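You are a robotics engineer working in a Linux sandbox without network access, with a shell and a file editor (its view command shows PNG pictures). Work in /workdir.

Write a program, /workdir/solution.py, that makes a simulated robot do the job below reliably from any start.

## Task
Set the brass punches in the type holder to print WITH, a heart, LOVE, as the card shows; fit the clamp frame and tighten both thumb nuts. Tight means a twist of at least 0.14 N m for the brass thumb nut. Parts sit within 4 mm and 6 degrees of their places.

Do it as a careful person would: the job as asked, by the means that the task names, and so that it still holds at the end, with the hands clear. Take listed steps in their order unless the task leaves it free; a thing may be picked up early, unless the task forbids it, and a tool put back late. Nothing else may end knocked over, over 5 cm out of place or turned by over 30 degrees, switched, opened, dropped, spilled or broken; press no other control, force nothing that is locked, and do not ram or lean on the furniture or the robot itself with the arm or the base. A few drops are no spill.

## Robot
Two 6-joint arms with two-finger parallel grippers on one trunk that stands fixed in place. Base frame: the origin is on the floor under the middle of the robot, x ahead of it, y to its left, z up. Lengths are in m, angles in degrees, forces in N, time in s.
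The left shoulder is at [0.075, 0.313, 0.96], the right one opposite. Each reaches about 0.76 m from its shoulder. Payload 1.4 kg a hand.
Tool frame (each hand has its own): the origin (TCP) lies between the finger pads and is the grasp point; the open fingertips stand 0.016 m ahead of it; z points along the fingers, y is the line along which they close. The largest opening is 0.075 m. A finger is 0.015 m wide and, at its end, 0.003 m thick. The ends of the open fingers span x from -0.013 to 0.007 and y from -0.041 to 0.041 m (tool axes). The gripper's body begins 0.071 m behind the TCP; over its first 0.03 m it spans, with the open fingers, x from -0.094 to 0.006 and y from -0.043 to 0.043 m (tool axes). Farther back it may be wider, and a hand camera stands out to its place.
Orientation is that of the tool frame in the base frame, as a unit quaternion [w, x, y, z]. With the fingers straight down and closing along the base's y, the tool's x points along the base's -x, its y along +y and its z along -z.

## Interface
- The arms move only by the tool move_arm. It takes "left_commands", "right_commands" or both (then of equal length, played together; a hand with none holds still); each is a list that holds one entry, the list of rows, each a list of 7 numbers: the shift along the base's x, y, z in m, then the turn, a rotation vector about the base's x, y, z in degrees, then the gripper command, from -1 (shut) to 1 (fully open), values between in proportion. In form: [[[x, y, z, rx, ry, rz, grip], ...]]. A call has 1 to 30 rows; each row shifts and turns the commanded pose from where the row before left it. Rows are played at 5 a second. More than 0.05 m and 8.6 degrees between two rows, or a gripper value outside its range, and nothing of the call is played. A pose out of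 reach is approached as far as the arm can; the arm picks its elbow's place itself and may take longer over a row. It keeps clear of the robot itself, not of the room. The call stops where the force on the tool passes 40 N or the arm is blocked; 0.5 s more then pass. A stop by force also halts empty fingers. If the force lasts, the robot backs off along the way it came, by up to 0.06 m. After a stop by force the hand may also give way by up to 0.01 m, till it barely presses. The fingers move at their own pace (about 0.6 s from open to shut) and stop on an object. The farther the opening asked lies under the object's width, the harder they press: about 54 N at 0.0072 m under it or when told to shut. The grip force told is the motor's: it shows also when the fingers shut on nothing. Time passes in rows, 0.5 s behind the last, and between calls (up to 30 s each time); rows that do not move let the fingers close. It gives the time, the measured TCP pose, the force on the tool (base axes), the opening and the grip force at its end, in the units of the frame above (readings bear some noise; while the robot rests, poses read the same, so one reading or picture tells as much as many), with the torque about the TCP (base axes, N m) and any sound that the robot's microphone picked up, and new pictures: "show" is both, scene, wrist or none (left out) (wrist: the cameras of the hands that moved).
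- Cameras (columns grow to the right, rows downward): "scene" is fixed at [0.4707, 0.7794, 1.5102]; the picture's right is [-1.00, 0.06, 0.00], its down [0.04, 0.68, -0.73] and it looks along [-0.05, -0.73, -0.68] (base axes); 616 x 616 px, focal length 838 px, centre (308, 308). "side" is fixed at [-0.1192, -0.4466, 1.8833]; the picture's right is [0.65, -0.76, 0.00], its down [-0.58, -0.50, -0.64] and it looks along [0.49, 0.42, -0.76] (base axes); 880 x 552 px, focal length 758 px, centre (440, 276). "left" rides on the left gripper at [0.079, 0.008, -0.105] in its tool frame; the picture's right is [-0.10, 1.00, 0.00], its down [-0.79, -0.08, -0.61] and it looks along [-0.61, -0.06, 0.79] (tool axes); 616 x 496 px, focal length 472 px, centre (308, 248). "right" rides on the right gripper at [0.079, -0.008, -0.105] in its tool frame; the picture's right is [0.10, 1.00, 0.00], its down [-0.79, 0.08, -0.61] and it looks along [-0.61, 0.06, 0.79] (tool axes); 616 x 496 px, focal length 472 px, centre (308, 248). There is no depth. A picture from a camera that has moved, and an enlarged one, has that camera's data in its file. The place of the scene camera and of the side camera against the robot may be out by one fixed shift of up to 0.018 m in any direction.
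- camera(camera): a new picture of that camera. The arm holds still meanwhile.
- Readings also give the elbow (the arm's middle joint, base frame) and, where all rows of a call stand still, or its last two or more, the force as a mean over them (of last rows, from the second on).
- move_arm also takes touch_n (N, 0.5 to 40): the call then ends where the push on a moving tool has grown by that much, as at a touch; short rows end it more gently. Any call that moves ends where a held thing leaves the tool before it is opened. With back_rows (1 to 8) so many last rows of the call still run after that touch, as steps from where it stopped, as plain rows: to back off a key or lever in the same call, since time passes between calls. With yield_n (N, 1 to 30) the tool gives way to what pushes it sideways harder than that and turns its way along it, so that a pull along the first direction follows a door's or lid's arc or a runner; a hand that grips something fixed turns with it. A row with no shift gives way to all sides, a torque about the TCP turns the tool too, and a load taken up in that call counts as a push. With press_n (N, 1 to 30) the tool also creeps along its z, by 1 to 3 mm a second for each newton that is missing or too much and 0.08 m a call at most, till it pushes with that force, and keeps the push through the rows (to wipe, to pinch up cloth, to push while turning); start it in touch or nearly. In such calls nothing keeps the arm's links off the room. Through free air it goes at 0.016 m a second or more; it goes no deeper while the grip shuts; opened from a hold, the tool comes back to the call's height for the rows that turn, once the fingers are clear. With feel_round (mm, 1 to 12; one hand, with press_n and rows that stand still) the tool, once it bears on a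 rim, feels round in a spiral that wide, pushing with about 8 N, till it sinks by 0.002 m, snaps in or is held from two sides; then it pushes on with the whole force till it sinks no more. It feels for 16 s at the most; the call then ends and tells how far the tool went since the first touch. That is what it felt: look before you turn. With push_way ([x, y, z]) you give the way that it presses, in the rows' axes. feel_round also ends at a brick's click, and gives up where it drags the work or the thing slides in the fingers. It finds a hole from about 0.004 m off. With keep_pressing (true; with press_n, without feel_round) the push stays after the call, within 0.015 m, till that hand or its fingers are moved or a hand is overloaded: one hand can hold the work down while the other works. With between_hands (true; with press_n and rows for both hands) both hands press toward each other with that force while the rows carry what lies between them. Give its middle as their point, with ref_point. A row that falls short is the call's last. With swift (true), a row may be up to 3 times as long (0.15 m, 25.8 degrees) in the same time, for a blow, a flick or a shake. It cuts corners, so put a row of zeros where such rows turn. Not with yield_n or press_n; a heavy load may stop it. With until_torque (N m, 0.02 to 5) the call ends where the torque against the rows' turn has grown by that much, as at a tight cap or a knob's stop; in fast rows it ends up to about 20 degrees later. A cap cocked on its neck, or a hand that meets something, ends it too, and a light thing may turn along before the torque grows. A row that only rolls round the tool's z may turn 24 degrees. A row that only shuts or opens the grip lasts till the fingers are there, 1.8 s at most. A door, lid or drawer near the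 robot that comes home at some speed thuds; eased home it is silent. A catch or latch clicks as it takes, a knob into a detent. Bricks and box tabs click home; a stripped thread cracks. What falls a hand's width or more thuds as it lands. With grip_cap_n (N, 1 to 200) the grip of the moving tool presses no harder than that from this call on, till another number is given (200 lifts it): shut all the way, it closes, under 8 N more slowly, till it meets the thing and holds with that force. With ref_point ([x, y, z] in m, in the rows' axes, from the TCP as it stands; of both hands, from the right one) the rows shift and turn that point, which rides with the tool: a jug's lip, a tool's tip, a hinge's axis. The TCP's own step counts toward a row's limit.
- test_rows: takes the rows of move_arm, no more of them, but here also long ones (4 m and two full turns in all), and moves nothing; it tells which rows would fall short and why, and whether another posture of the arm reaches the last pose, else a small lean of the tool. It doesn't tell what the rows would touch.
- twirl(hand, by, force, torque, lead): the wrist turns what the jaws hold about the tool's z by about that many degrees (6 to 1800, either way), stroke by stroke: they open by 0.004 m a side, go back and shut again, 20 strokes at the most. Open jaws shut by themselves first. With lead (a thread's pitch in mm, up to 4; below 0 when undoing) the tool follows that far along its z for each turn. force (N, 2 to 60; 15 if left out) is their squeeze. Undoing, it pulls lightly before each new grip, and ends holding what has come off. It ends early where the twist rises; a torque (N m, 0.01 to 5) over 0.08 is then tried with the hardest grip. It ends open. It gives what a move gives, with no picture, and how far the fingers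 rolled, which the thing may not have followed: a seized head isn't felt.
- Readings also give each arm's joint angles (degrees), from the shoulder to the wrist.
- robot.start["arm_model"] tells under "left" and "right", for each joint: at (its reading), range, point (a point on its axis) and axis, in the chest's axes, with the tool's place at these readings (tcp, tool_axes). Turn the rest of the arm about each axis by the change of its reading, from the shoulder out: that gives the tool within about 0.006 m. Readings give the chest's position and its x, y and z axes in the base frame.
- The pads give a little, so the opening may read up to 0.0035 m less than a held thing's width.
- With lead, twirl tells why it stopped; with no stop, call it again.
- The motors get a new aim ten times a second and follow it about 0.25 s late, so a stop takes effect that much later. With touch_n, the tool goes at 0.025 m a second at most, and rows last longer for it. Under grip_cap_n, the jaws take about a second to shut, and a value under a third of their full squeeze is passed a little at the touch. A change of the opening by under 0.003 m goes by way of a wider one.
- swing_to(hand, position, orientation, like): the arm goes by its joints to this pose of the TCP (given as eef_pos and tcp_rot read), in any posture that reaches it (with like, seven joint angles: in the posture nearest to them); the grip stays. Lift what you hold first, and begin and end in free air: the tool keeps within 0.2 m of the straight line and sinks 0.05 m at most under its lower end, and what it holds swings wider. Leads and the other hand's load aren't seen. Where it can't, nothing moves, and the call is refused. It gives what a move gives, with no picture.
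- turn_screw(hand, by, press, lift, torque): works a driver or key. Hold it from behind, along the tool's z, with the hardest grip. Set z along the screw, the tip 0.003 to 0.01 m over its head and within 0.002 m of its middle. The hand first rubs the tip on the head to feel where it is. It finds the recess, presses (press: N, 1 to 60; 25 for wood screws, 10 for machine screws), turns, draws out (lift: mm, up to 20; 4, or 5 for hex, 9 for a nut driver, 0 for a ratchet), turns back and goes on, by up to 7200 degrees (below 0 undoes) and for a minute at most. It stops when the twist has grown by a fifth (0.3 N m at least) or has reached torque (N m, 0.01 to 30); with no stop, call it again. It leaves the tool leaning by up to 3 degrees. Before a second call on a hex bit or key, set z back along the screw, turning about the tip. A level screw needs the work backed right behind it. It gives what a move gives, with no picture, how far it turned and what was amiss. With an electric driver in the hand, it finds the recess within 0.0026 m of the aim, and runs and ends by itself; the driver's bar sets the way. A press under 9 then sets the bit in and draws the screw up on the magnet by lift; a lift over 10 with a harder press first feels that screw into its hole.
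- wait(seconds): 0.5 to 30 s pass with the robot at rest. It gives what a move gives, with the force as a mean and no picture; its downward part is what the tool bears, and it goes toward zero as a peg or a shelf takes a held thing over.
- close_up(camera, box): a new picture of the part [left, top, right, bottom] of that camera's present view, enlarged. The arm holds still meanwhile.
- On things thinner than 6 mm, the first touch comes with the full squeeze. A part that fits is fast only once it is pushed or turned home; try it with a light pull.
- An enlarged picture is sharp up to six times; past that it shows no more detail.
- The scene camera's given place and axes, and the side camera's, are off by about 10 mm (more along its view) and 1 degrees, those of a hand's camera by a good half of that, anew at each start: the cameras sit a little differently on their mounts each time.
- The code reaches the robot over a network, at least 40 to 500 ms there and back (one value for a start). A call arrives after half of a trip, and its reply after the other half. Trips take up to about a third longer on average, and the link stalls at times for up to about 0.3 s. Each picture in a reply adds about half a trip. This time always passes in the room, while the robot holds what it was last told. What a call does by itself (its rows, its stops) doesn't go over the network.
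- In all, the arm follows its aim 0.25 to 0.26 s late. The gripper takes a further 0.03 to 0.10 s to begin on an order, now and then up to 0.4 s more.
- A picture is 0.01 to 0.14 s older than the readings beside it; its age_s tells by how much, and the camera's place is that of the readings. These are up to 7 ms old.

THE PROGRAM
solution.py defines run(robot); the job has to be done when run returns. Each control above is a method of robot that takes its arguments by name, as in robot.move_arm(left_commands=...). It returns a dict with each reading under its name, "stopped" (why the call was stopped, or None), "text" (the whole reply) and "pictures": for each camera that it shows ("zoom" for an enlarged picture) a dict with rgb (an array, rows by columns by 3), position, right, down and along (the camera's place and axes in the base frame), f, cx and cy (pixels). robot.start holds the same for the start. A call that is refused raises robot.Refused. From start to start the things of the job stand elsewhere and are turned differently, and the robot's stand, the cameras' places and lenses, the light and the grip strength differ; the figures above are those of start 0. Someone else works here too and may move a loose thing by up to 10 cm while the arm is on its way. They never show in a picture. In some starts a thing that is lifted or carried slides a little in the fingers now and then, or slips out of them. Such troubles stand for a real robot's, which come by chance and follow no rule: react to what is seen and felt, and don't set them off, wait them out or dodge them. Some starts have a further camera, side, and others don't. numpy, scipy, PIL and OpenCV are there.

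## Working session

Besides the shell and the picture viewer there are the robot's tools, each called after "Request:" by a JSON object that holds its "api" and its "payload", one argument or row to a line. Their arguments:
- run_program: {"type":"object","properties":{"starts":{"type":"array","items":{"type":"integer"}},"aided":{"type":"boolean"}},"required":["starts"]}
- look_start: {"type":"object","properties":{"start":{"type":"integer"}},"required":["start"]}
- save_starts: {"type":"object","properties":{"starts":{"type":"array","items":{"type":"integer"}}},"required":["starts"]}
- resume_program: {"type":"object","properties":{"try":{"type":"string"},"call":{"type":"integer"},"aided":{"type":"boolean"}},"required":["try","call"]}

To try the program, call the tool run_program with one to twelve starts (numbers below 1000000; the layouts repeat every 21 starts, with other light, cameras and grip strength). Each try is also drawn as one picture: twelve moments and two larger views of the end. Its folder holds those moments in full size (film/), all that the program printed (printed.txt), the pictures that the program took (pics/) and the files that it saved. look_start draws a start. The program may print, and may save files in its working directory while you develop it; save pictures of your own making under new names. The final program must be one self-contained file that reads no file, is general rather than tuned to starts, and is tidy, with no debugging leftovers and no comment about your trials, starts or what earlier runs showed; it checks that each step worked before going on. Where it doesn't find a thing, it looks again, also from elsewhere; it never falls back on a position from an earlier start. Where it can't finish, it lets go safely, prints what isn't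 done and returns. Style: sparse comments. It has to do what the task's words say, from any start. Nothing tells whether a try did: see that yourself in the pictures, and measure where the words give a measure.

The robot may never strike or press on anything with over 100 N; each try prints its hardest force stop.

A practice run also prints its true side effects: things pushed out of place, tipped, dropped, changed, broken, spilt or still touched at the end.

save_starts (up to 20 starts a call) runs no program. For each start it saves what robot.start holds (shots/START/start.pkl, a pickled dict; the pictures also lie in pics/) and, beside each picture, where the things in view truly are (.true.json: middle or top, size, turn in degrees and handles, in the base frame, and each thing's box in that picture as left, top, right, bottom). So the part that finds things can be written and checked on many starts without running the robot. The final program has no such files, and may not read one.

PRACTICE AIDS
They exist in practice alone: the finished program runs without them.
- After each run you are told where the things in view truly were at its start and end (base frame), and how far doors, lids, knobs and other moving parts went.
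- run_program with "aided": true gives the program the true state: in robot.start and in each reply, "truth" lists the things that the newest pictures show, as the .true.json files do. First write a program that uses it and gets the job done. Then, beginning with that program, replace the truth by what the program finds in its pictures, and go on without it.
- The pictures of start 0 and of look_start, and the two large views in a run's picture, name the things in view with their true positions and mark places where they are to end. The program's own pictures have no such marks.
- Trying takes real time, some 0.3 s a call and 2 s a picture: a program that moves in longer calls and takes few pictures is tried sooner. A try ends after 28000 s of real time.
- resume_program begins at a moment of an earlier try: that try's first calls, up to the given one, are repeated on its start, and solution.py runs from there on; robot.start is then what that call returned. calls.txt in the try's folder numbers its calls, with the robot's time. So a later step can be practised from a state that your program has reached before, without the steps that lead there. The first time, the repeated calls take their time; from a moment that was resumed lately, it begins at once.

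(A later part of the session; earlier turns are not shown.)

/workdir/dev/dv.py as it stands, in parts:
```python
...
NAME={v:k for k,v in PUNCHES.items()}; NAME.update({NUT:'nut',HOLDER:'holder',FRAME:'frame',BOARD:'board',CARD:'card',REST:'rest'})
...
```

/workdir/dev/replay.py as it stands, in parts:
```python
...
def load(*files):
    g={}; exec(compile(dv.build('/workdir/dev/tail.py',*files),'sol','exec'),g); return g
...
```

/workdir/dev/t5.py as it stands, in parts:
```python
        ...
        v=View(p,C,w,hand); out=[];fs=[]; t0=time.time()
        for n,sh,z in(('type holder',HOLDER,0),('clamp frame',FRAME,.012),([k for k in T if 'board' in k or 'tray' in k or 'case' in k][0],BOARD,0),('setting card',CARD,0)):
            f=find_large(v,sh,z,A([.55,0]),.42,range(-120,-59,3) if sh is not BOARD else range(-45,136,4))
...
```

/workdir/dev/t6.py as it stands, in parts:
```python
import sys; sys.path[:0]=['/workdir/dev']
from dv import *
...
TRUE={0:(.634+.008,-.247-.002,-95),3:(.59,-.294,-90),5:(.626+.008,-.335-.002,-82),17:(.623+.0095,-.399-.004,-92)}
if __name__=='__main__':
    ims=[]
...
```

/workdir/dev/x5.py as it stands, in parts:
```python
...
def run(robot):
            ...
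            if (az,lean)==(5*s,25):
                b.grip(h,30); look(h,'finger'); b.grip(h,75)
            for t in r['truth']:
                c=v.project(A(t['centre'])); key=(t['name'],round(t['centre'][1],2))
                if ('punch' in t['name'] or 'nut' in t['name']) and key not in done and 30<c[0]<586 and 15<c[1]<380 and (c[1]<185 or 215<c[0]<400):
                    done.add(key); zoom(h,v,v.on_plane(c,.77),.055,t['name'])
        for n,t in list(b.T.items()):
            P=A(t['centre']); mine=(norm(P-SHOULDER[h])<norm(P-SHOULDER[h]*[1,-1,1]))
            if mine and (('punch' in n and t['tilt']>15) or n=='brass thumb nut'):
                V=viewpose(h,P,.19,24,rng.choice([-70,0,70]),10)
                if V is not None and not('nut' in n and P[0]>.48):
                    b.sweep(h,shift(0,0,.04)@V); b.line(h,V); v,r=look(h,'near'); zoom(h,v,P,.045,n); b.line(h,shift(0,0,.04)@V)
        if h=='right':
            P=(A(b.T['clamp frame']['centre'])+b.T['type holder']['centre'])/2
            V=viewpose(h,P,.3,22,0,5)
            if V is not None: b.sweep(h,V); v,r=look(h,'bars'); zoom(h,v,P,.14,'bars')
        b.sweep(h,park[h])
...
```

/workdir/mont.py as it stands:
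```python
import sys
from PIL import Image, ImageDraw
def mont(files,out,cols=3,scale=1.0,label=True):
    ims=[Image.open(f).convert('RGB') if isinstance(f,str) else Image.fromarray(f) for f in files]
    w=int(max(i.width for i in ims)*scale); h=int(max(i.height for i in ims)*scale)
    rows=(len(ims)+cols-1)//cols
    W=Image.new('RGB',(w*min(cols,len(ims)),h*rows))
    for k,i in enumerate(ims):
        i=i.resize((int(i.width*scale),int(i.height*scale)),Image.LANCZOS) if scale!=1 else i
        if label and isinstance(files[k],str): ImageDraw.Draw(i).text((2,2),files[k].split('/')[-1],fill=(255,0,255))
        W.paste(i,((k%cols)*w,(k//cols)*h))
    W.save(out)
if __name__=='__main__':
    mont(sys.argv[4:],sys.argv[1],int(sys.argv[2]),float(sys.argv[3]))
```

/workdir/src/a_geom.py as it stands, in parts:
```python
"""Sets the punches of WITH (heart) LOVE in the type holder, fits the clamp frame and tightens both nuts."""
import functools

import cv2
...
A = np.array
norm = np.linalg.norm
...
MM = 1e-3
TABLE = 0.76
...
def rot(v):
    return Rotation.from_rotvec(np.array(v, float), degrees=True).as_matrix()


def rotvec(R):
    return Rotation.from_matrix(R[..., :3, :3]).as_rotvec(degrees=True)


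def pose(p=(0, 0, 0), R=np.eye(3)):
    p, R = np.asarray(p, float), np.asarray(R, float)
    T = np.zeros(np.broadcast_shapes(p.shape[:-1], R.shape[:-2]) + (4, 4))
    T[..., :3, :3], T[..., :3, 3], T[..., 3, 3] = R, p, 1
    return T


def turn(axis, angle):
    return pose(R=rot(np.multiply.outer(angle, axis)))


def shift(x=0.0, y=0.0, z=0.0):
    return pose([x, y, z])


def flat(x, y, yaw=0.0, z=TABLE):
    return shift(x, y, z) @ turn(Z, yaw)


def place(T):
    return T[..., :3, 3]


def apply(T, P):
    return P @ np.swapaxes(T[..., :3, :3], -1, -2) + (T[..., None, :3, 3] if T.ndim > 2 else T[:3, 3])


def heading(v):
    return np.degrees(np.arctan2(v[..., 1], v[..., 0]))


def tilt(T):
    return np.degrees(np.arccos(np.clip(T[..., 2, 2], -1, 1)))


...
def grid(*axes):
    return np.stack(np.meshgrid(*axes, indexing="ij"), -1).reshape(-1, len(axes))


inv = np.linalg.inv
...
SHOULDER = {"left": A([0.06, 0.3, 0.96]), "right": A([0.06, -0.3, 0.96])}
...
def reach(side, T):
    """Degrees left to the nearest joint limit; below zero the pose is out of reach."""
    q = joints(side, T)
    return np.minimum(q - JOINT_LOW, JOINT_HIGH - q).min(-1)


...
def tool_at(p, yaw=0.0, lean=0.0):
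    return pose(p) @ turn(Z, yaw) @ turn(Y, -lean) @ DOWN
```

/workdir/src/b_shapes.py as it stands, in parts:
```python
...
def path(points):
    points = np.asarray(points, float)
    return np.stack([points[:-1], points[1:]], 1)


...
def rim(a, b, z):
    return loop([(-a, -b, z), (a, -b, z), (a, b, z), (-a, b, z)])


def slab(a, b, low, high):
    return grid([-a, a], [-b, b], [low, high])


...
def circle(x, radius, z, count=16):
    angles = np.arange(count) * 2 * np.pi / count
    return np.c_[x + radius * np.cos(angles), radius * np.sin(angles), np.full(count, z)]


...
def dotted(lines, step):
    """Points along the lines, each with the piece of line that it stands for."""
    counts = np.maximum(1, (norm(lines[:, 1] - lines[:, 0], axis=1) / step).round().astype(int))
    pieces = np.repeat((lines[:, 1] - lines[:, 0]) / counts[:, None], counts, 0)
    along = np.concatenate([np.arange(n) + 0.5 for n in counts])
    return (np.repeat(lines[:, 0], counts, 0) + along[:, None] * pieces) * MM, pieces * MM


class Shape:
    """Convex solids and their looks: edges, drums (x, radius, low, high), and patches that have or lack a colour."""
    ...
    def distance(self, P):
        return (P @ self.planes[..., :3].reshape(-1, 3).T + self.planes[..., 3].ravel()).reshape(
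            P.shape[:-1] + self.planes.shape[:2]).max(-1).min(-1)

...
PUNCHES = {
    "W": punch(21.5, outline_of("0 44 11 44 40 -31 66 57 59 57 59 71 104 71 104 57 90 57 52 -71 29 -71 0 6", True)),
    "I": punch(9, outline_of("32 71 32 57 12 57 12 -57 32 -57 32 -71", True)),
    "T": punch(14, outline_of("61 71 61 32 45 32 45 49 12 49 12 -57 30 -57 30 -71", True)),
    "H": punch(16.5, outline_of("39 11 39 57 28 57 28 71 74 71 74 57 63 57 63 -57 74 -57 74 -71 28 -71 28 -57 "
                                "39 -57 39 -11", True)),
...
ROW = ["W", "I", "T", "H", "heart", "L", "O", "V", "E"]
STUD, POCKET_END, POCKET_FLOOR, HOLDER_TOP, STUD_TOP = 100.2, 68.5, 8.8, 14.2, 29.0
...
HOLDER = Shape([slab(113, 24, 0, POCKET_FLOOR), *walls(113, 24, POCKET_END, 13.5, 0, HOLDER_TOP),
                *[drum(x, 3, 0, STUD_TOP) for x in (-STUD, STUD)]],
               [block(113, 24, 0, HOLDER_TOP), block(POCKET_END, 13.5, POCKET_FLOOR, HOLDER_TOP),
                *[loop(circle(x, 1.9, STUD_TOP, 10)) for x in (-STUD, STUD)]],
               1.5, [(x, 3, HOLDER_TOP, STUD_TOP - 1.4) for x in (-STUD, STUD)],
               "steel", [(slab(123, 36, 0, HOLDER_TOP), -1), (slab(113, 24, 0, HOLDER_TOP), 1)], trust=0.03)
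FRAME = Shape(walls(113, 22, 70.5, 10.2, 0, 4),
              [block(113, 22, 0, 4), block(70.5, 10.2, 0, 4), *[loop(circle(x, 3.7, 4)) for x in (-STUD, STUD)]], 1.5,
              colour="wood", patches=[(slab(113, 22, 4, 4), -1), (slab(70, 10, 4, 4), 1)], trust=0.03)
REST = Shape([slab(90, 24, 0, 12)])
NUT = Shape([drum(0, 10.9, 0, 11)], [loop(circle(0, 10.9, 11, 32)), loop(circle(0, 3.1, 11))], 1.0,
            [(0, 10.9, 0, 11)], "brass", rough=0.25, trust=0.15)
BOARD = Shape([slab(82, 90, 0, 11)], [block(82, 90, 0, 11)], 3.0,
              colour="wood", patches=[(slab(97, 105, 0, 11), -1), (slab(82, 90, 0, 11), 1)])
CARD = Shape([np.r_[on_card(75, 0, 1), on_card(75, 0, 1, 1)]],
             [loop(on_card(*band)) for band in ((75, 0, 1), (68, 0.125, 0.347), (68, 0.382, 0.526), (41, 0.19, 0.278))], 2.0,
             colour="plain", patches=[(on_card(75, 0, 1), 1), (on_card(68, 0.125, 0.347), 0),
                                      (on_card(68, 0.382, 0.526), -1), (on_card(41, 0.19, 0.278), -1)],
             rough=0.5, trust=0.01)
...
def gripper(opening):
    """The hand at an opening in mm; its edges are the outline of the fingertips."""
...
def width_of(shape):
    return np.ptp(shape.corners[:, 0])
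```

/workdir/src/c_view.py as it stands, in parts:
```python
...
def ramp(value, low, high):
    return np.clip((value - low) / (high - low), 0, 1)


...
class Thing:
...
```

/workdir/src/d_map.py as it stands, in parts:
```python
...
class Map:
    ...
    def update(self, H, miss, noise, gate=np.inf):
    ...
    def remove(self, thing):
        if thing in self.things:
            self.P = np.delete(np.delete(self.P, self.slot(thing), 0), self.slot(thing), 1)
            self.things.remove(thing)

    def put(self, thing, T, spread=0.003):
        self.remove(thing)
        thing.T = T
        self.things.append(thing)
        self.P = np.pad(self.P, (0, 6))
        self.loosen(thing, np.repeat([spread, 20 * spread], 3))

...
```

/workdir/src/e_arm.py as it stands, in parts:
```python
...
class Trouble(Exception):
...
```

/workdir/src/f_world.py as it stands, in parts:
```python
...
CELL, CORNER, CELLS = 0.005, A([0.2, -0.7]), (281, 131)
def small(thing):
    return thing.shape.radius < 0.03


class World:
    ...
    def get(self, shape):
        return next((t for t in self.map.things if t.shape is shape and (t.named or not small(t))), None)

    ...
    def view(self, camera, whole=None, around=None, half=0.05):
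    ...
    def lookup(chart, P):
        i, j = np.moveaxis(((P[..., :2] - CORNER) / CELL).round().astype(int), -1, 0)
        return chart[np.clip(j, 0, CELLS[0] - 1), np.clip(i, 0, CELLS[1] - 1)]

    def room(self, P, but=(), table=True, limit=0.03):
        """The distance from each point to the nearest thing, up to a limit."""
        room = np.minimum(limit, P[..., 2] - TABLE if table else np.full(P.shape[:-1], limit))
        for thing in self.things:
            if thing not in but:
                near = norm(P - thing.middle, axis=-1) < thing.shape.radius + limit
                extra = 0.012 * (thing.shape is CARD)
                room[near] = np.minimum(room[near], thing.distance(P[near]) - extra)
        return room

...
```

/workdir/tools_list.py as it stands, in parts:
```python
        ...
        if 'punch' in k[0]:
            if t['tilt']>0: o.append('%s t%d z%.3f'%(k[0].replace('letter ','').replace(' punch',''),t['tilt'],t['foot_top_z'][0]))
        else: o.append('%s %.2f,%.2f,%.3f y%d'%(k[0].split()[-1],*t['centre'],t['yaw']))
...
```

View /workdir/v/m.png

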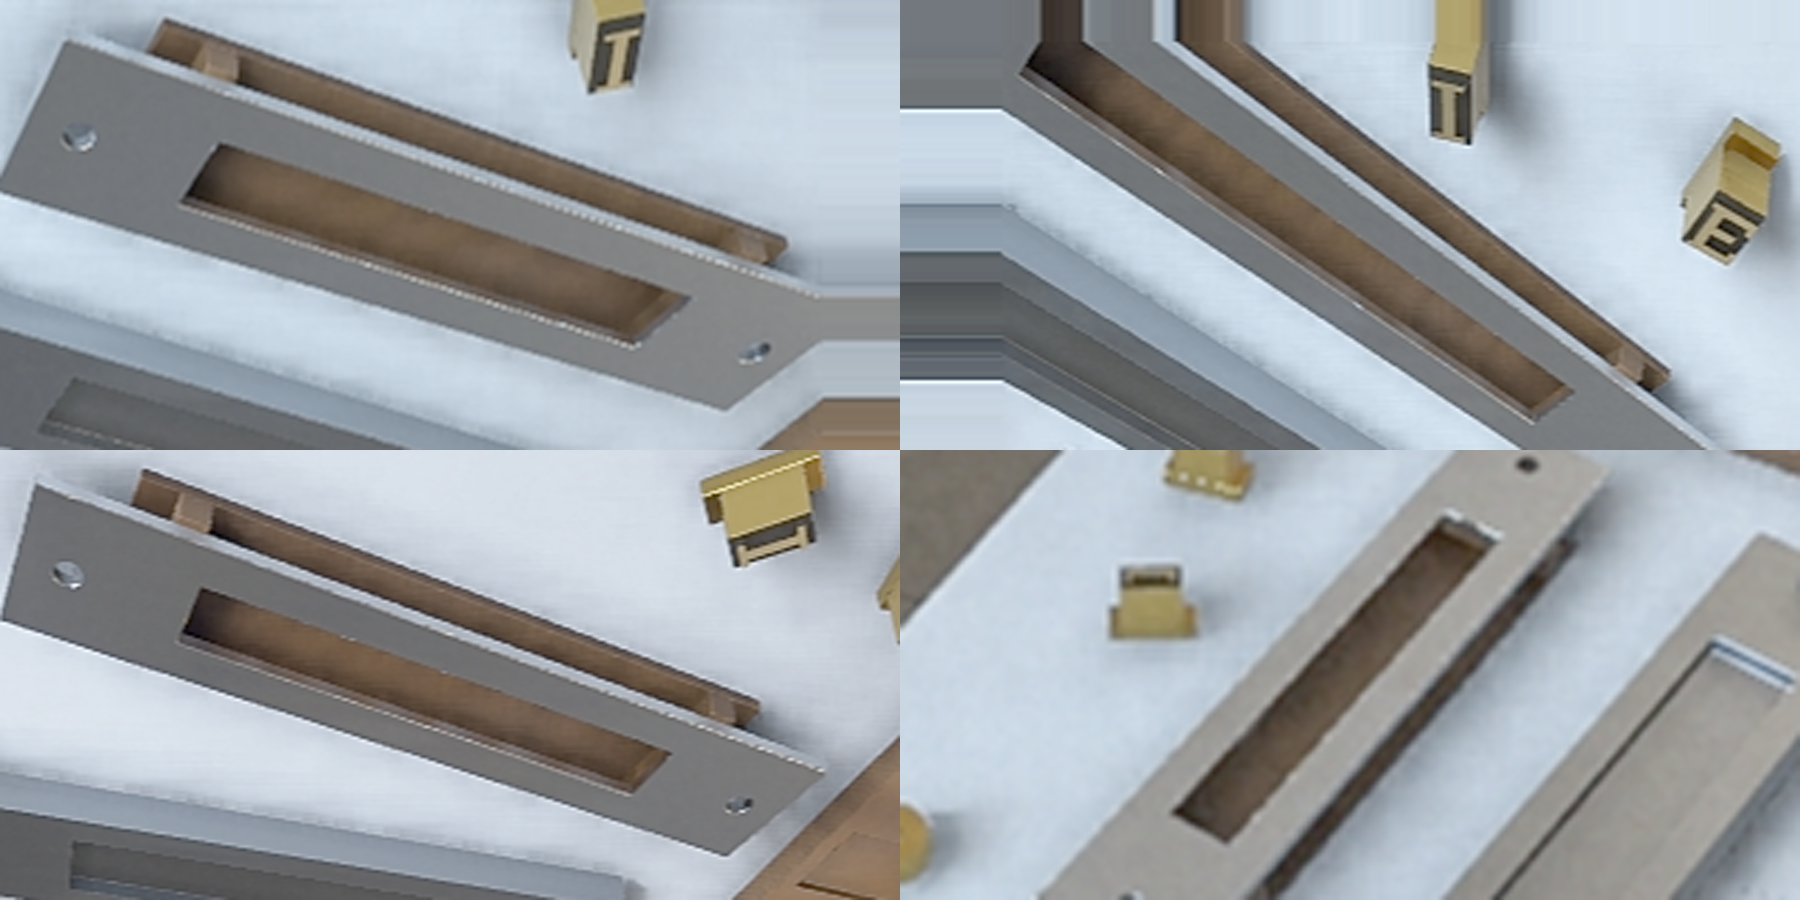

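```bash
cd /workdir; python - <<'E'
p='/workdir/src/b_shapes.py'; s=open(p).read()
s=s.replace("REST = Shape([slab(90, 24, 0, 12)])","REST = Shape([slab(90, 24, 0, 3.5), *[slab(7, 24, 0, 12) + x * X for x in (-74, 74)]])")
open(p,'w').write(s)
p='/workdir/src/f_world.py'; s=open(p).read()
s=s[:s.index("    def room(self, P, but=()")]+'''    def room(self, P, but=(), limit=0.03):
        """The distance from each point to the nearest thing, up to a limit."""
        room, low, high = np.full(P.shape[:-1], limit), P.reshape(-1, 3).min(0), P.reshape(-1, 3).max(0)
        for thing in self.things:
            middle, radius = thing.middle, thing.shape.radius + limit
            if thing not in but and norm(middle - np.clip(middle, low, high)) < radius:
                near = np.square(P - middle).sum(-1) < radius ** 2
                room[near] = np.minimum(room[near], thing.distance(P[near]) - 0.012 * (thing.shape is CARD))
        return room

    def room_for_hand(self, poses, opening, held=None, in_hand=None):
        skin = gripper(round(opening / MM)).skin
        if held:
            skin = np.r_[skin, apply(in_hand, held.shape.dots[0][::4])]
        P = apply(A(poses), skin)
        return np.minimum(self.room(P), P[..., 2] - TABLE).min(-1)


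'''
open(p,'w').write(s)
p='/workdir/src/a_geom.py'; s=open(p).read()
s=s.replace("import functools\n","import collections\nimport functools\n")
s=s.replace('''def heading(v):''','''def about(p, T):
    return pose(p) @ T @ pose(-p)


def heading(v):''')
open(p,'w').write(s)
E
cat > src/g_plan.py <<'E'
# ---------------------------------------------------------------- grasps

HOVER = 0.04
GRASP = [("pick", float, (4, 4)), ("hold", float, (4, 4)), ("width", float), ("cost", float), ("kind", int)]
TIP = A([(6, 0, 16), (-4.5, 0, 16)]) * MM
PAD = A([p for p in grid(np.arange(-27, 6.1, 1.5), [0], np.arange(-8, 16.1, 1.5)) if p[0] > 0.95 * p[2] - 20]) * MM


def tips_at(x, y, z, yaw, lean=0.0):
    """The tool with its tips over a place (in mm), their lower corner at that height."""
    T = tool_at((0, 0, 0), yaw, lean)
    corners = apply(T, TIP)
    return pose(A([x, y, z]) * MM - [*corners.mean(0)[:2], corners[:, 2].min()]) @ T


def punch_grasps(shape):
    a, grasps = width_of(shape) / 2, []
    choices = grid(np.arange(-102, 103, 6), np.arange(-9, 10, 3) * MM, np.arange(8.5, 24, 3) * MM)
    tools = tool_at(np.c_[choices[:, 1], 0 * choices[:, 1], choices[:, 2]], 0, choices[:, 0]) @ shift(-MM, 0, -0.011)
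    x, _, z = np.moveaxis(apply(tools, PAD), -1, 0)
    for yaw, half, width in ((0, a, 0.018), (180, a, 0.018), (90, 0.009, 2 * a), (270, 0.009, 2 * a)):
        area = 2.25 * ((abs(x) < half) & (z > 0) & (z < 0.022)).sum(1)
        on_flange = ((abs(x) < half + 0.0015) & (z < 0.008)).any(1) & (yaw % 180 == 0)
        grasps += [(turn(Z, yaw) @ tools[k],) * 2 + (width, 0.4 * ramp(area[k], 150, 40) + 8 * abs(choices[k, 1]),
                                                     1000 * yaw + choices[k, 0])
                   for k in np.flatnonzero((area > 40) & ~on_flange)]
    return grasps


def holder_grasps():
    """Over its whole width, or by its nearer wall with the hand leaning outward."""
    grasps = []
    for kind, (yaw, lean) in enumerate(grid([0, 180], [-24, -12, 0, 12, 24, 36])):
        grasps.append((tips_at(0, 0, 3, yaw, lean),) * 2 + (0.048, 0, kind))
        for slant in range(0, 36, 5):
            at = shift(0, -0.0185, 0.0106 - 0.007 * np.sin(np.radians(slant)))
            grasps.append((at @ turn(X, slant) @ tips_at(0, 0, 0, yaw, lean), tips_at(0, -18.75, 9.5, yaw, lean),
                           0.0105, 0.4 + abs(lean) / 40 + slant / 100, 100 + kind))
    return grasps


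@functools.lru_cache(None)
def grasps_of(shape):
    if shape is HOLDER:
        grasps = holder_grasps()
    elif shape is FRAME:
        grasps = [(shift(y=0.022, z=-MM * (1 - min(slant, 1) * 1.5)) @ turn(X, slant) @ tips_at(x, -22, -1, yaw, lean),) * 2
                  + (0.044, abs(x) / 80 + slant / 20, k) for k, (x, yaw, lean, slant) in
                  enumerate(grid([-24, 0, 24], [0, 180], range(-24, 43, 6), [0, 5, 9]))]
    elif shape is NUT:
        grasps = [(tips_at(0, 0, 2.2, yaw, lean),) * 2 + (0.0218, 0, k)
                  for k, (yaw, lean) in enumerate(grid(range(0, 360, 20), range(-24, 43, 12)))]
    else:
        grasps = punch_grasps(shape)
    return np.rec.array(grasps, GRASP)


@functools.lru_cache(None)
def fitting_grasps(shape):
    """Upright grasps for the holder; a punch juts out past the fingers toward its neighbour."""
    if shape is NUT:
        return grasps_of(NUT)[grasps_of(NUT).hold[:, 2, 2] < -0.999]
    tool = tips_at(width_of(shape) / 2 / MM - 8.2, 0, 9.5, 180)
    flips = (0, 180) if shape in [PUNCHES[k] for k in "IHO"] else (0,)
    return np.rec.array([(turn(Z, flip) @ tool,) * 2 + (0.018, 0, -1 - flip) for flip in flips], GRASP)


def slanted(thing, grasps, angles):
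    """The same grasps, also taken askew: the thing turns as the fingers shut."""
    sets = [grasps.copy() for _ in angles]
    for each, angle in zip(sets, angles):
        each.pick = inv(thing.T) @ about(thing.middle, turn(Z, angle)) @ thing.T @ grasps.pick
        each.cost += abs(angle) / 25
    return np.concatenate(sets).view(np.recarray)


def grounded(shape, T, floor=TABLE):
    T = T.copy()
    T[..., 2, 3] += floor - apply(T, shape.corners)[..., 2].min(-1)
    return T


def clears_table(poses):
    corners = np.r_[TIP, A([(-94, 0, -61), (96, 0, -87), (96, 0, -125)]) * MM]
    return (apply(poses, corners)[..., 2] - A([1.5, 1.5, 6, 8, 8]) * MM).min(-1) > TABLE


def strain(side, poses):
    """The cost of holding the hand so: endless beyond reach or in the table."""
    margin = np.minimum(reach(side, poses), reach(side, poses @ shift(z=-HOVER)))
    cost = 0.3 * ramp(margin, 14, 0) + 0.15 * ((180 - tilt(poses)) / 45) ** 2
    return np.where((margin > 0.5) & clears_table(poses), cost, np.inf)


# ---------------------------------------------------------------- plans

Plan = collections.namedtuple("Plan", "cost arm grasp spread release")


class Planner:
    def __init__(self, world):
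        self.world, self.bench = world, None
        self.failures = collections.Counter()

    def crowding(self, thing, tool, width, spread):
        """The cost of what stands near the hand as it comes to a pose and shuts."""
        way = A([tool @ shift(z=-back) for back in (0, 0.012, 0.025, HOVER)])
        P = np.r_[apply(way, gripper(round(spread / MM)).skin).reshape(-1, 3),
                  apply(tool, gripper(round(width / MM)).skin)]
        room = self.world.room(P, [thing], 0.008).min()
        return 0.6 * ramp(room, 0.007, 0) ** 2 if room > 0.0012 and P[:, 2].min() > TABLE else np.inf

    def approach(self, thing, grasp, T):
        """The cost of a grasp among the neighbours, and the opening to come with."""
        body = thing.shape.solids[-1] if small(thing) else A([[0, 0, 0]])
        span = max(grasp.width, 2 * abs(apply(inv(grasp.pick), body)[:, 1]).max() * small(thing))
        return min((self.crowding(thing, T @ grasp.pick, grasp.width, span + gap) + cost, span + gap)
                   for gap, cost in ((0.012, 0), (0.007, 0.2)))

    def holds(self, arm, thing, grasps):
        """The best usable grasp of each kind, best first."""
        costs, best, tries = grasps.cost + strain(arm.side, thing.T @ grasps.pick), {}, collections.Counter()
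        for k in np.argsort(costs)[:np.isfinite(costs).sum()]:
            kind = grasps.kind[k]
            if tries[kind] < 10 and costs[k] < best.get(kind, [np.inf])[0] - 0.05:
                tries[kind] += 1
                cost, spread = self.approach(thing, grasps[k], thing.T)
                if costs[k] + cost < best.get(kind, [np.inf])[0]:
                    best[kind] = Plan(costs[k] + cost, arm, grasps[k], spread, None)
        plans = [p._replace(cost=p.cost + self.failures[thing, arm, p.grasp.kind]) for p in best.values()]
        return sorted(plans, key=lambda p: p.cost)

    def spots(self, thing):
        """Free places on the table and their costs."""
        world = self.world
        P = grid(np.arange(0.25, 0.68, 0.011), np.arange(-0.6, 0.5, 0.011), [TABLE + 0.003])
        room = np.min([world.room(P, [thing], 0.05), world.lookup(world.to_clutter, P) - 0.005,
                       world.lookup(world.to_edge, P) + 0.006, self.bench.distance(P) - 0.006], 0)
        cost = 0.5 * ramp(room, 0.045, 0.02) + 0.6 * norm(P - place(self.bench.T), axis=1)
        return P[room > 0.026], cost[room > 0.026]

    def prospects(self, thing, poses):
        """About how many moves a thing will still need from each of some poses that are alike in tilt."""
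        if tilt(poses[0]) > 45:
            grasps = grasps_of(thing.shape)
            upright = np.any([clears_table(self.rocked(thing, flat(0, 0), grasps, share) @ grasps.hold)
                              for share in (-1, 1)], 0)
            grasps = grasps[upright & clears_table(poses[0] @ grasps.hold)]
            holds = grasps.hold[np.unique(grasps.kind, return_index=True)[1]]
            return np.min([1.5 + strain(side, poses @ G) for side in SHOULDER for G in holds] +
                          [2.5 + 2 * poses[:, 0, 3]], 0)
        flips = (0,) if thing.named or thing.shape is NUT else (0, 180)
        beyond = np.maximum(norm((place(poses) - SHOULDER["right"])[:, :2], axis=1) - 0.45, 0)
        holds = fitting_grasps(thing.shape).hold[::1 + 3 * (thing.shape is NUT)]
        return np.mean([np.min([strain("right", poses @ turn(Z, flip) @ G) for G in holds] + [1.2 + 2 * beyond], 0)
                        for flip in flips], 0)

    @staticmethod
    def rocked(thing, poses, grasps, share):
        """Poses tipped about the closing axis by a share of the angle from which the thing surely falls back."""
        axis = grasps.hold[..., :3, 1]
        half_base = np.where(abs(axis[..., 1]) > 0.5, width_of(thing.shape) / 2, 0.013)
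        limit = 0.66 * np.degrees(np.arctan(half_base / 0.0103))
        return grounded(thing.shape, poses @ pose(R=rot(share * limit[..., None] * axis)))

    def shuttle(self, thing):
        """The best move of a small thing to a place from which it is easier to fit."""
        spots, costs = self.spots(thing)
        if not len(spots):
            return None
        keep = np.unique(np.r_[np.argsort(costs)[:45], np.argsort(costs)[::len(costs) // 45 + 1]])
        yaws = np.arange(0, 360, 15)
        upright = (pose(spots[keep])[:, None] @ turn(Z, yaws)).reshape(-1, 4, 4)
        faces, options = [upright], []
        if tilt(thing.T) > 65:
            faces.append(upright @ pose(R=thing.T[:3, :3]) @ pose(-thing.shape.middle))
        holds = [plan for arm in self.world.arms.values() for plan in self.holds(
            arm, thing, slanted(thing, grasps_of(thing.shape), (0, -12, 12, -24, 24) if thing.shape.glyph else (0,)))]
        for landings in (grounded(thing.shape, face) for face in faces):
            values = self.prospects(thing, landings) + np.repeat(costs[keep], len(yaws))
            shares = (0, -0.5, 0.5, -0.75, 0.75, -1, 1) if tilt(landings[0]) < 45 < tilt(thing.T) else (0,)
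            for plan, share in ((plan, share) for plan in holds for share in shares):
                if clears_table(self.rocked(thing, landings[0], plan.grasp, share) @ plan.grasp.hold):
                    poses = self.rocked(thing, landings, plan.grasp, share)
                    totals = plan.cost + values + strain(plan.arm.side, poses @ plan.grasp.hold) + 0.3 * share ** 2
                    options += [plan._replace(cost=totals[k], release=poses[k]) for k in np.argsort(totals)[:80:2]]
        return self.cheapest(thing, options)

    def cheapest(self, thing, options):
        best = None
        for plan in sorted(options, key=lambda p: p.cost)[:1500]:
            if plan.cost >= (best.cost - 0.03 if best else np.inf):
                break
            width = plan.grasp.width
            cost = plan.cost + self.crowding(thing, plan.release @ plan.grasp.hold, width, width + 0.01)
            if cost < (best.cost if best else np.inf):
                best = plan._replace(cost=cost)
        return best

    def transfers(self, thing, goals):
        """For each goal of a large thing the cost of the best way to bring it there, and those ways."""
        holds = [plan for arm in self.world.arms.values() for plan in self.holds(arm, thing, grasps_of(thing.shape))]
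        costs = [plan.cost + strain(plan.arm.side, goals @ plan.grasp.hold) for plan in holds]
        return holds, A(costs).reshape(len(holds), len(goals))

    def transfer(self, thing, goal):
        holds, costs = self.transfers(thing, goal[None])
        return self.cheapest(thing, [plan._replace(cost=cost, release=goal) for plan, (cost,) in zip(holds, costs)])

    def in_the_way(self, poses):
        """The small things off the board, and which of them a holder at each pose would crowd."""
        loose = [t for t in self.world.things if small(t) and t.T[2, 3] < TABLE + 0.02]
        local = apply(inv(poses), A([t.middle for t in loose]).reshape(-1, 3))
        return loose, norm(np.maximum(abs(local[..., :2]) - [0.113, 0.024], 0), axis=-1) < 0.028

    def choose_bench(self):
        """Picks the place where the holder is worked on: in upright reach of the right hand."""
        world, holder, frame = self.world, self.world.get(HOLDER), self.world.get(FRAME)
        choices = grid(np.arange(0.26, 0.56, 0.006), np.arange(-0.56, 0.05, 0.012), range(-114, -65, 6))
        poses = np.r_[[holder.T], pose(np.c_[choices[:, :2], np.full(len(choices), TABLE)]) @ turn(Z, choices[:, 2])]
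        cost = np.where(np.arange(len(poses)) == 0, -1.0, abs(heading(poses[:, :3, 0]) + 90) / 120)
        for x, yaw in ((-62, 180), (62, 180), *grid([-STUD, STUD], [90, 30, 150])):
            tools = poses @ tips_at(x, 0, 20, 0) @ turn(Z, -yaw)
            cost += strain("right", tools) / 3
        keep = np.isfinite(cost)
        poses, cost = poses[keep], cost[keep]
        rim_points = apply(poses, dotted(rim(113, 24, 3), 12)[0])
        movable = [t for t in world.things if small(t) or t is holder]
        room = np.minimum(world.room(rim_points, movable, 0.04), world.lookup(world.to_clutter, rim_points)).min(1)
        edge = world.lookup(world.to_edge, rim_points * 0.8 + 0.2 * place(poses)[:, None]).min(1)
        sweep = apply(poses, np.concatenate([circle(x, 103, 98, 24) for x in (-STUD, STUD)]) * MM)
        cost += 1.5 * ramp(room, 0.025, 0.008) + ramp(edge, 0.03, 0.005) + 0.7 * self.in_the_way(poses)[1].sum(1)
        cost += np.where((room > 0.009) & (edge > 0.006) & (world.room(sweep).min(1) > 0), 0, np.inf)
        order = np.argsort(cost)[:min(600, np.isfinite(cost).sum())]
        poses, cost = poses[order], cost[order]
        moved = norm(place(poses) - place(holder.T), axis=1) > 1e-6
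        cost += moved * np.minimum(self.transfers(holder, poses)[1].min(0, initial=5), 5)
        cost += np.minimum(self.transfers(frame, poses @ shift(z=0.02))[1].min(0, initial=5), 5)
        if not len(poses):
            raise Trouble("there is no room for the holder within reach")
        self.bench = Thing(HOLDER, poses[cost.argmin()])
        return cost.min()


E
cat > dev/p1.py <<'E'
"offline planner test on the true layouts"
import sys; sys.path[:0]=['/workdir/dev']
from dv import *
KEY={'type holder':HOLDER,'clamp frame':FRAME,'brass thumb nut':NUT,'type board':BOARD,'setting card':CARD,'heart punch':PUNCHES['heart']}
KEY.update({'letter %s punch'%k.lower():v for k,v in PUNCHES.items()})
def layout(s,seed=0):
    rng=np.random.default_rng(seed+s); L={}
    for f in [f for q in (s,s+21) for f in glob.glob('/workdir/shots/%d/pics/*.true.json'%q)]:
        for t in json.load(open(f))['things']: L[(t['name'],round(t['centre'][1],2))]=t
    class R: start=pickle.load(open('/workdir/shots/%d/start.pkl'%s,'rb'))
    w=World(R)
    for t in L.values():
        sh=KEY.get(t['name'])
        if not sh: continue
        c=A(t['centre']); yaw=t['yaw']
        if sh in (HOLDER,FRAME): yaw=yaw%180-180
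        R_=rot(yaw*Z)
        if t['tilt']>20: R_=rot(rng.uniform(0,360)*Z)@rot(t['tilt']*(X if t['tilt']>95 else Y))
        T=grounded(sh,pose(c-R_@sh.middle,R_),max(TABLE,t['foot_top_z'][0]))
        th=Thing(sh,T); th.named=t['tilt']<60; w.map.put(th,T)
        if sh is FRAME: w.rest=Thing(REST,T@shift(z=-.012))
    n=w.get(PUNCHES['N']); b=w.get(BOARD)
    if not b and n: w.map.put(Thing(BOARD,None),flat(n.T[0,3],n.T[1,3]+.019,90))
    b=w.get(BOARD)
    if not b: return None
    bx,by=b.T[:2,3]
    for k,d in (('N',(0,-.019)),('F',(.062,-.02)),('A',(.06,.055))):
        if not w.get(PUNCHES[k]): th=Thing(PUNCHES[k],None); th.named=True; w.map.put(th,flat(bx+d[0],by+d[1],90,.768))
    if not w.get(CARD): w.map.put(Thing(CARD,None),flat(bx+.06,by-.44,-90))
    cx,cy=np.meshgrid(*(CORNER[k]+CELL*np.arange(CELLS[1-k]) for k in (0,1)))
    w.to_edge=np.clip(np.minimum(cx-(bx-.135),cy-(by-.55)),0,1); w.to_clutter=np.clip(bx+.15-cx,0,1)
    return w
def gs(p,t): 
    T=t.T@p.grasp.pick; return '%s%.0f°%s'%(p.arm.side[0],180-tilt(T),'' if abs(p.grasp.pick-p.grasp.hold).max()<1e-6 else 's%.0f'%norm(rotvec(p.grasp.pick@inv(p.grasp.hold))))
def do_shuttle(pl,t,out):
    p=pl.shuttle(t)
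    if not p: out.append('NONE'); return False
    out.append(gs(p,t)+'(%.1f)'%p.cost); T=p.release
    if tilt(T)<45: T=flat(*T[:2,3],heading(T[:3,0])); t.named=True
    t.T=T; return True
if __name__=='__main__':
  for s in map(int,sys.argv[1:]):
    w=layout(s)
    if not w: print(s,'no board'); continue
    pl=Planner(w); t0=time.time(); out=[]
    try: c=pl.choose_bench()
    except Exception as e: print(s,'BENCH',repr(e)); continue
    h=w.get(HOLDER); B=pl.bench.T
    out.append('b(%.2f %.2f) bench %.3f %.3f %.0f c%.1f'%(*w.get(BOARD).T[:2,3],*B[:2,3],heading(B[:3,0]),c))
    loose,m=pl.in_the_way(B[None])
    for t,k in zip(loose,m[0]):
        if k: out.append('clear '+NAME[t.shape]); do_shuttle(pl,t,out)
    if B is not h.T and norm(B-h.T)>1e-5:
        p=pl.transfer(h,B); out.append('HOLDER '+(gs(p,h)+' w%.0f'%(p.grasp.width*1e3) if p else 'NONE')); h.T=B
    todo=[t for k in ROW for t in w.things if t.shape is PUNCHES[k]]+[t for t in w.things if t.shape is NUT]
    for t in todo:
        out.append('|'+NAME[t.shape]+('' if tilt(t.T)<20 else '/%.0f'%tilt(t.T)))
        for k in range(4):
            if (t.named or t.shape is NUT) and tilt(t.T)<15 and pl.holds(w.arms['right'],t,fitting_grasps(t.shape)): w.map.remove(t); break
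            if not do_shuttle(pl,t,out): break
        else: out.append('STUCK')
    f=w.get(FRAME); p=pl.transfer(f,B@shift(z=.026)); out.append('FRAME '+(gs(p,f)+'(%.1f)'%p.cost if p else 'NONE'))
    print(s,len(todo),' '.join(out),'%.0fs'%(time.time()-t0),flush=True)
E
export OMP_NUM_THREADS=1 OPENBLAS_NUM_THREADS=1; cd dev; python p1.py 0 1 2 2>&1 | tail -20
```

```text
0 12 b(0.57 0.20) bench 0.482 -0.212 -90 c2.8 clear nut NONE clear nut NONE HOLDER r25°s25 w10 |W l12°(0.2) |I/90 NONE |T l12°(0.6) |H l0°(0.2) |heart l42°(0.7) |L l0°(0.2) |O l36°(0.5) |V l18°(0.2) |E/90 l36°(1.3) l12°(0.2) |nut |nut NONE |nut NONE FRAME r30°(0.1) 7s
1 11 b(0.42 0.10) bench 0.392 -0.284 -102 c1.5 HOLDER r0° w48 |W l12°(0.1) |I r12°(0.1) r0°(0.1) r0°(0.1) |T l6°(0.1) |H l0°(0.1) |heart l18°(0.2) |L r18°(0.1) r0°(0.1) r0°(0.1) r0°(0.1) STUCK |O |V |E l6°(0.1) |nut r24°(0.2) |nut FRAME r0°(0.0) 9s
2 11 b(0.52 0.15) bench 0.422 -0.296 -84 c1.6 HOLDER r10°s10 w10 |W/39 l3°(0.4) |I l42°(0.7) |T r42°(0.5) r12°(0.1) r12°(0.1) r12°(0.1) STUCK |H r36°(0.5) r0°(0.3) r0°(0.3) r0°(0.3) STUCK |heart r0°(0.3) r0°(0.3) r0°(0.3) r0°(0.3) STUCK |L l24°(0.5) |O l42°(1.0) |V |E l12°(0.2) |nut |nut FRAME r0°(0.0) 12s
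```

```bash
cd /workdir; python - <<'E'
p='/workdir/src/g_plan.py'; s=open(p).read()
s=s.replace('''            cost = plan.cost + self.crowding(thing, plan.release @ plan.grasp.hold, width, width + 0.01)
''','''            cost = plan.cost + self.crowding(thing, plan.release @ plan.grasp.hold, width, width + 0.01)
            if small(thing) and tilt(plan.release) < 45 and cost < np.inf:
                tools = flat(*plan.release[:2, 3], heading(plan.release[:3, 0])) @ fitting_grasps(thing.shape).hold
                tool = tools[strain("right", tools).argmin()]
                cost += min(1.2, self.crowding(thing, tool, 0.018, 0.032))
''')
s=s.replace("cost = np.where(np.arange(len(poses)) == 0, -1.0, abs(heading(poses[:, :3, 0]) + 90) / 120)","cost = np.where(np.arange(len(poses)) == 0, -1.0, abs(heading(poses[:, :3, 0]) + 90) / 120) - poses[:, 1, 3]")
open(p,'w').write(s)
p='/workdir/dev/p1.py'; s=open(p).read()
s=s.replace("L[(t['name'],round(t['centre'][1],2))]=t","L[next((k for k in L if k[0]==t['name'] and (k[0]!='brass thumb nut' or norm(A(k[1])-t['centre'])<.02)),(t['name'],tuple(t['centre'])))]=t")
s=s.replace("    if not w.get(CARD): w.map","""    for t in w.things:
        if small(t) and tilt(t.T)>20:
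            c=t.middle; Ts=[about(c,turn(Z,a))@t.T for a in rng.uniform(0,360,40)]
            r=[w.room(apply(T,t.shape.dots[0]),[t]).min() for T in Ts]
            t.T=Ts[int(np.argmax(np.minimum(r,0.0005)))]
    if not w.get(CARD): w.map""")
s=s.replace("for f in [f for q in (s,s+21) for f","for f in [f for q in (s,) for f")
open(p,'w').write(s)
E
export OMP_NUM_THREADS=1 OPENBLAS_NUM_THREADS=1; cd dev; python p1.py 0 1 2 3 4 5 6 7 8 9 10 > ../v/a.txt 2>&1 & python p1.py 11 12 13 14 15 16 17 18 19 20 > ../v/b.txt 2>&1; wait; cat ../v/a.txt ../v/b.txt | sed 's/°//g; s/(0\.[0-9])//g'
```

```text
0 11 b(0.57 0.20) bench 0.482 -0.200 -90 c2.2 clear nut r0 HOLDER r25s25 w10 |W l12 |I/90 l6(2.7) l24(1.1) |T l12 |H l0 |heart l42 |L l0 |O l36 |V l18 |E/90 r42s12(1.6) |nut |nut FRAME r30 5s
1 11 b(0.42 0.10) bench 0.368 -0.344 -90 c3.1 clear nut r0 HOLDER r0 w48 |W l12 |I r18 |T l18 |H r24 |heart l24 |L r18 |O |V |E l12 |nut r24 |nut FRAME r0 6s
2 11 b(0.52 0.15) bench 0.422 -0.296 -84 c1.9 HOLDER r10s10 w10 |W/39 r48(1.1) |I l42 |T r42(1.7) r12(1.3) r12(1.3) r12(1.3) STUCK |H r36 |heart r6 |L l24 |O r42 |V |E l12 |nut |nut FRAME r0 9s
3 11 b(0.52 0.15) bench 0.422 -0.236 -90 c1.9 clear nut r0 HOLDER r20s20 w10 |W l36(1.8) r24 |I |T l30 |H l6 |heart |L l6 |O l6 |V l6 |E |nut |nut FRAME r6 5s
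4 11 b(0.47 0.05) bench 0.392 -0.380 -84 c1.2 clear nut r0 HOLDER r0 w48 |W l30 |I r36 |T r0 |H r6 |heart r24 |L l6 |O |V r36 |E/35 r23 |nut |nut FRAME r0 7s
5 11 b(0.57 0.10) bench 0.458 -0.344 -90 c2.0 HOLDER r30s30 w10 |W l30 |I l48 |T r42 |H l36 |heart r42 |L l6 |O l30 |V r48 |E/90 NONE |nut |nut FRAME r6 4s
6 no board
7 11 b(0.52 0.10) bench 0.410 -0.236 -90 c1.7 HOLDER r0 w48 |W r18 |I l42 |T |H/90 l42(1.6) |heart r36 |L/90 l42(1.7) r12 |O r24 |V l42 |E l0 |nut |nut FRAME r0 9s
8 11 b(0.42 0.15) bench 0.308 -0.080 -90 c1.8 clear W r0 HOLDER r0 w48 |W |I l6 |T l0 |H |heart l0 |L l0 |O l0 |V l6 |E l6 |nut |nut l24 FRAME r0 8s
9 11 b(0.50 0.11) bench 0.416 -0.272 -90 c1.1 clear nut r0 HOLDER r0 w48 |W |I |T r42s12(1.6) |H r30 |heart r0 |L l36 |O l6 |V l0 |E l0 |nut |nut r36 FRAME r0 6s
10 11 b(0.47 0.15) bench 0.368 -0.080 -90 c1.4 clear nut r0 HOLDER r12 w48 |W l30 |I l30 |T r36 |H r24 |heart r6 |L l42 |O/104 l26 |V l24 |E l24 |nut |nut FRAME r0 7s
11 11 b(0.47 0.25) bench 0.386 -0.104 -90 c0.3 HOLDER l36 w48 |W l42 |I l0 |T l42 |H |heart/90 l36 |L l6 |O l18 |V l0 |E |nut |nut FRAME l12 5s
12 11 b(0.52 0.10) bench 0.416 -0.332 -84 c2.2 clear nut r0 HOLDER r12 w48 |W |I r12 |T l0 |H r6 |heart l0 |L l30 |O r42 |V |E l6 |nut |nut FRAME r0 5s
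13 11 b(0.41 0.15) bench 0.314 -0.116 -90 c0.4 HOLDER r0 w48 |W |I l0 |T l6 |H |heart l6 |L/29 l5 |O/90 l30 |V/90 l18(1.0) |E l6 |nut |nut FRAME r0 7s
14 11 b(0.47 0.05) bench 0.380 -0.176 -90 c1.8 clear L r0 clear O r0 HOLDER r0 w48 |W r0 |I l42 |T l36 |H l30 |heart r18 |L |O |V r36 |E l30 |nut |nut FRAME r0 7s
15 11 b(0.52 0.10) bench 0.422 -0.332 -84 c1.8 clear nut r0 HOLDER r12 w48 |W/90 r36 |I l6 |T r12 |H r42 |heart/32 l4 |L |O l24 |V l12 |E/90 r42s12(1.5) |nut |nut FRAME r0 7s
16 11 b(0.52 0.20) bench 0.416 -0.128 -84 c2.5 clear nut r0 HOLDER r20s20 w10 |W r18 |I l30(1.6) l30(1.6) l30(1.6) l30(1.6) STUCK |T l0 |H l24 |heart |L l42(1.4) |O l42 |V l0 |E l12 |nut |nut FRAME r6 7s
17 11 b(0.57 0.05) bench 0.458 -0.260 -90 c2.9 clear nut r0 HOLDER r10s10 w10 |W r36 |I |T r48(1.2) |H l18(1.9) r42 |heart |L r18 |O l48 |V/90 r6(1.7) r42 |E l36 |nut |nut FRAME r6 4s
18 11 b(0.47 0.10) bench 0.362 -0.200 -90 c1.4 HOLDER r12 w48 |W l36 |I r24 |T |H r36 |heart |L l36 |O r0 |V l24 |E r6 |nut r12 |nut FRAME r0 6s
19 11 b(0.48 0.20) bench 0.428 -0.236 -90 c3.0 clear nut r0 HOLDER r12 w48 |W l30 |I l36 |T l30 |H r6 |heart/90 r48s12(1.5) |L/32 l43 |O l24 |V r12 |E r12 |nut |nut FRAME r0 8s
20 11 b(0.47 0.25) bench 0.386 -0.176 -84 c1.5 clear nut r0 HOLDER l36 w48 |W l0 |I l18 |T/90 l36 |H l0 |heart l12 |L l0 |O l0 |V l12 |E/90 l24(1.9) r36(1.5) |nut |nut FRAME r6 6s
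```

```bash
cd /workdir; python - <<'E'
p='/workdir/src/g_plan.py'; s=open(p).read()
s=s.replace('''            if small(thing) and tilt(plan.release) < 45 and cost < np.inf:
                tools = flat(*plan.release[:2, 3], heading(plan.release[:3, 0])) @ fitting_grasps(thing.shape).hold
                tool = tools[strain("right", tools).argmin()]
                cost += min(1.2, self.crowding(thing, tool, 0.018, 0.032))
''','')
s=s.replace('''        return np.mean([np.min([strain("right", poses @ turn(Z, flip) @ G) for G in holds] + [1.2 + 2 * beyond], 0)
                        for flip in flips], 0)
''','''        return np.mean([np.min([self.awkward(thing, "right", poses @ turn(Z, flip) @ G) for G in holds] +
                               [1.2 + 2 * beyond], 0) for flip in flips], 0)

    def awkward(self, thing, side, tools):
        """Strain, and a rough measure of crowding, for many poses of the hand."""
        costs = strain(side, tools)
        usable = np.isfinite(costs)
        if usable.any():
            room = self.world.room(apply(tools[usable], OUTPOSTS), [thing], 0.01).min(-1)
            costs[usable] += np.where(room > 0.003, 0.3 * ramp(room, 0.01, 0.003), np.inf)
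        return costs
''')
s=s.replace('''            return np.min([1.5 + strain(side, poses @ G) for side in SHOULDER for G in holds] +''','''            return np.min([1.5 + self.awkward(thing, side, poses @ G) for side in SHOULDER for G in holds] +''')
s=s.replace('''

def tips_at(''','''OUTPOSTS = np.r_[grid([-4, 6], [-18, 18], [16]), grid([-31, -12], [-23, 23], [-12]), grid([-94, -43], [-43, 0, 43], [-61]),
                 grid([62, 96], [-24, 0, 24], [-87, -125])] * MM


def tips_at(''')
open(p,'w').write(s)
E
sed -i 's/^    if not b: return None/    if not b: w.map.put(Thing(BOARD,None),flat(w.get(HOLDER).T[0,3]-.06,w.get(HOLDER).T[1,3]+.22,90)); b=w.get(BOARD)/' dev/p1.py
export OMP_NUM_THREADS=1 OPENBLAS_NUM_THREADS=1; cd dev; python p1.py 2 6 > ../v/a.txt 2>&1 & python p1.py 5 16 > ../v/b.txt 2>&1; wait; cat ../v/a.txt ../v/b.txt | sed 's/°//g; s/(0\.[0-9])//g'; cd ..
```

```text
2 11 b(0.52 0.15) bench 0.422 -0.296 -84 c1.9 HOLDER r10s10 w10 |W/39 r48(1.1) |I l42 |T r42 |H r36 |heart r18 |L r36 |O r42 |V |E l12 |nut |nut FRAME r0 7s
6 11 b(0.49 0.04) bench 0.404 -0.188 -90 c0.3 HOLDER r0 w48 |W l42 |I r42 |T r36 |H r18 |heart l42 |L r6 |O r0 |V r0 |E r36 |nut |nut FRAME r0 10s
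5 11 b(0.57 0.10) bench 0.458 -0.344 -90 c2.0 HOLDER r30s30 w10 |W l30 |I l48 |T r42 |H l36 |heart r42 |L l6 |O l30 |V r48 |E/90 NONE |nut |nut FRAME r6 5s
16 11 b(0.52 0.20) bench 0.416 -0.128 -84 c2.5 clear nut r0 HOLDER r20s20 w10 |W r18 |I l30(1.6) l30(1.6) l30(1.6) l30(1.6) STUCK |T l0 |H l24 |heart |L l42 |O l42 |V l0 |E l12 |nut |nut FRAME r6 7s
```

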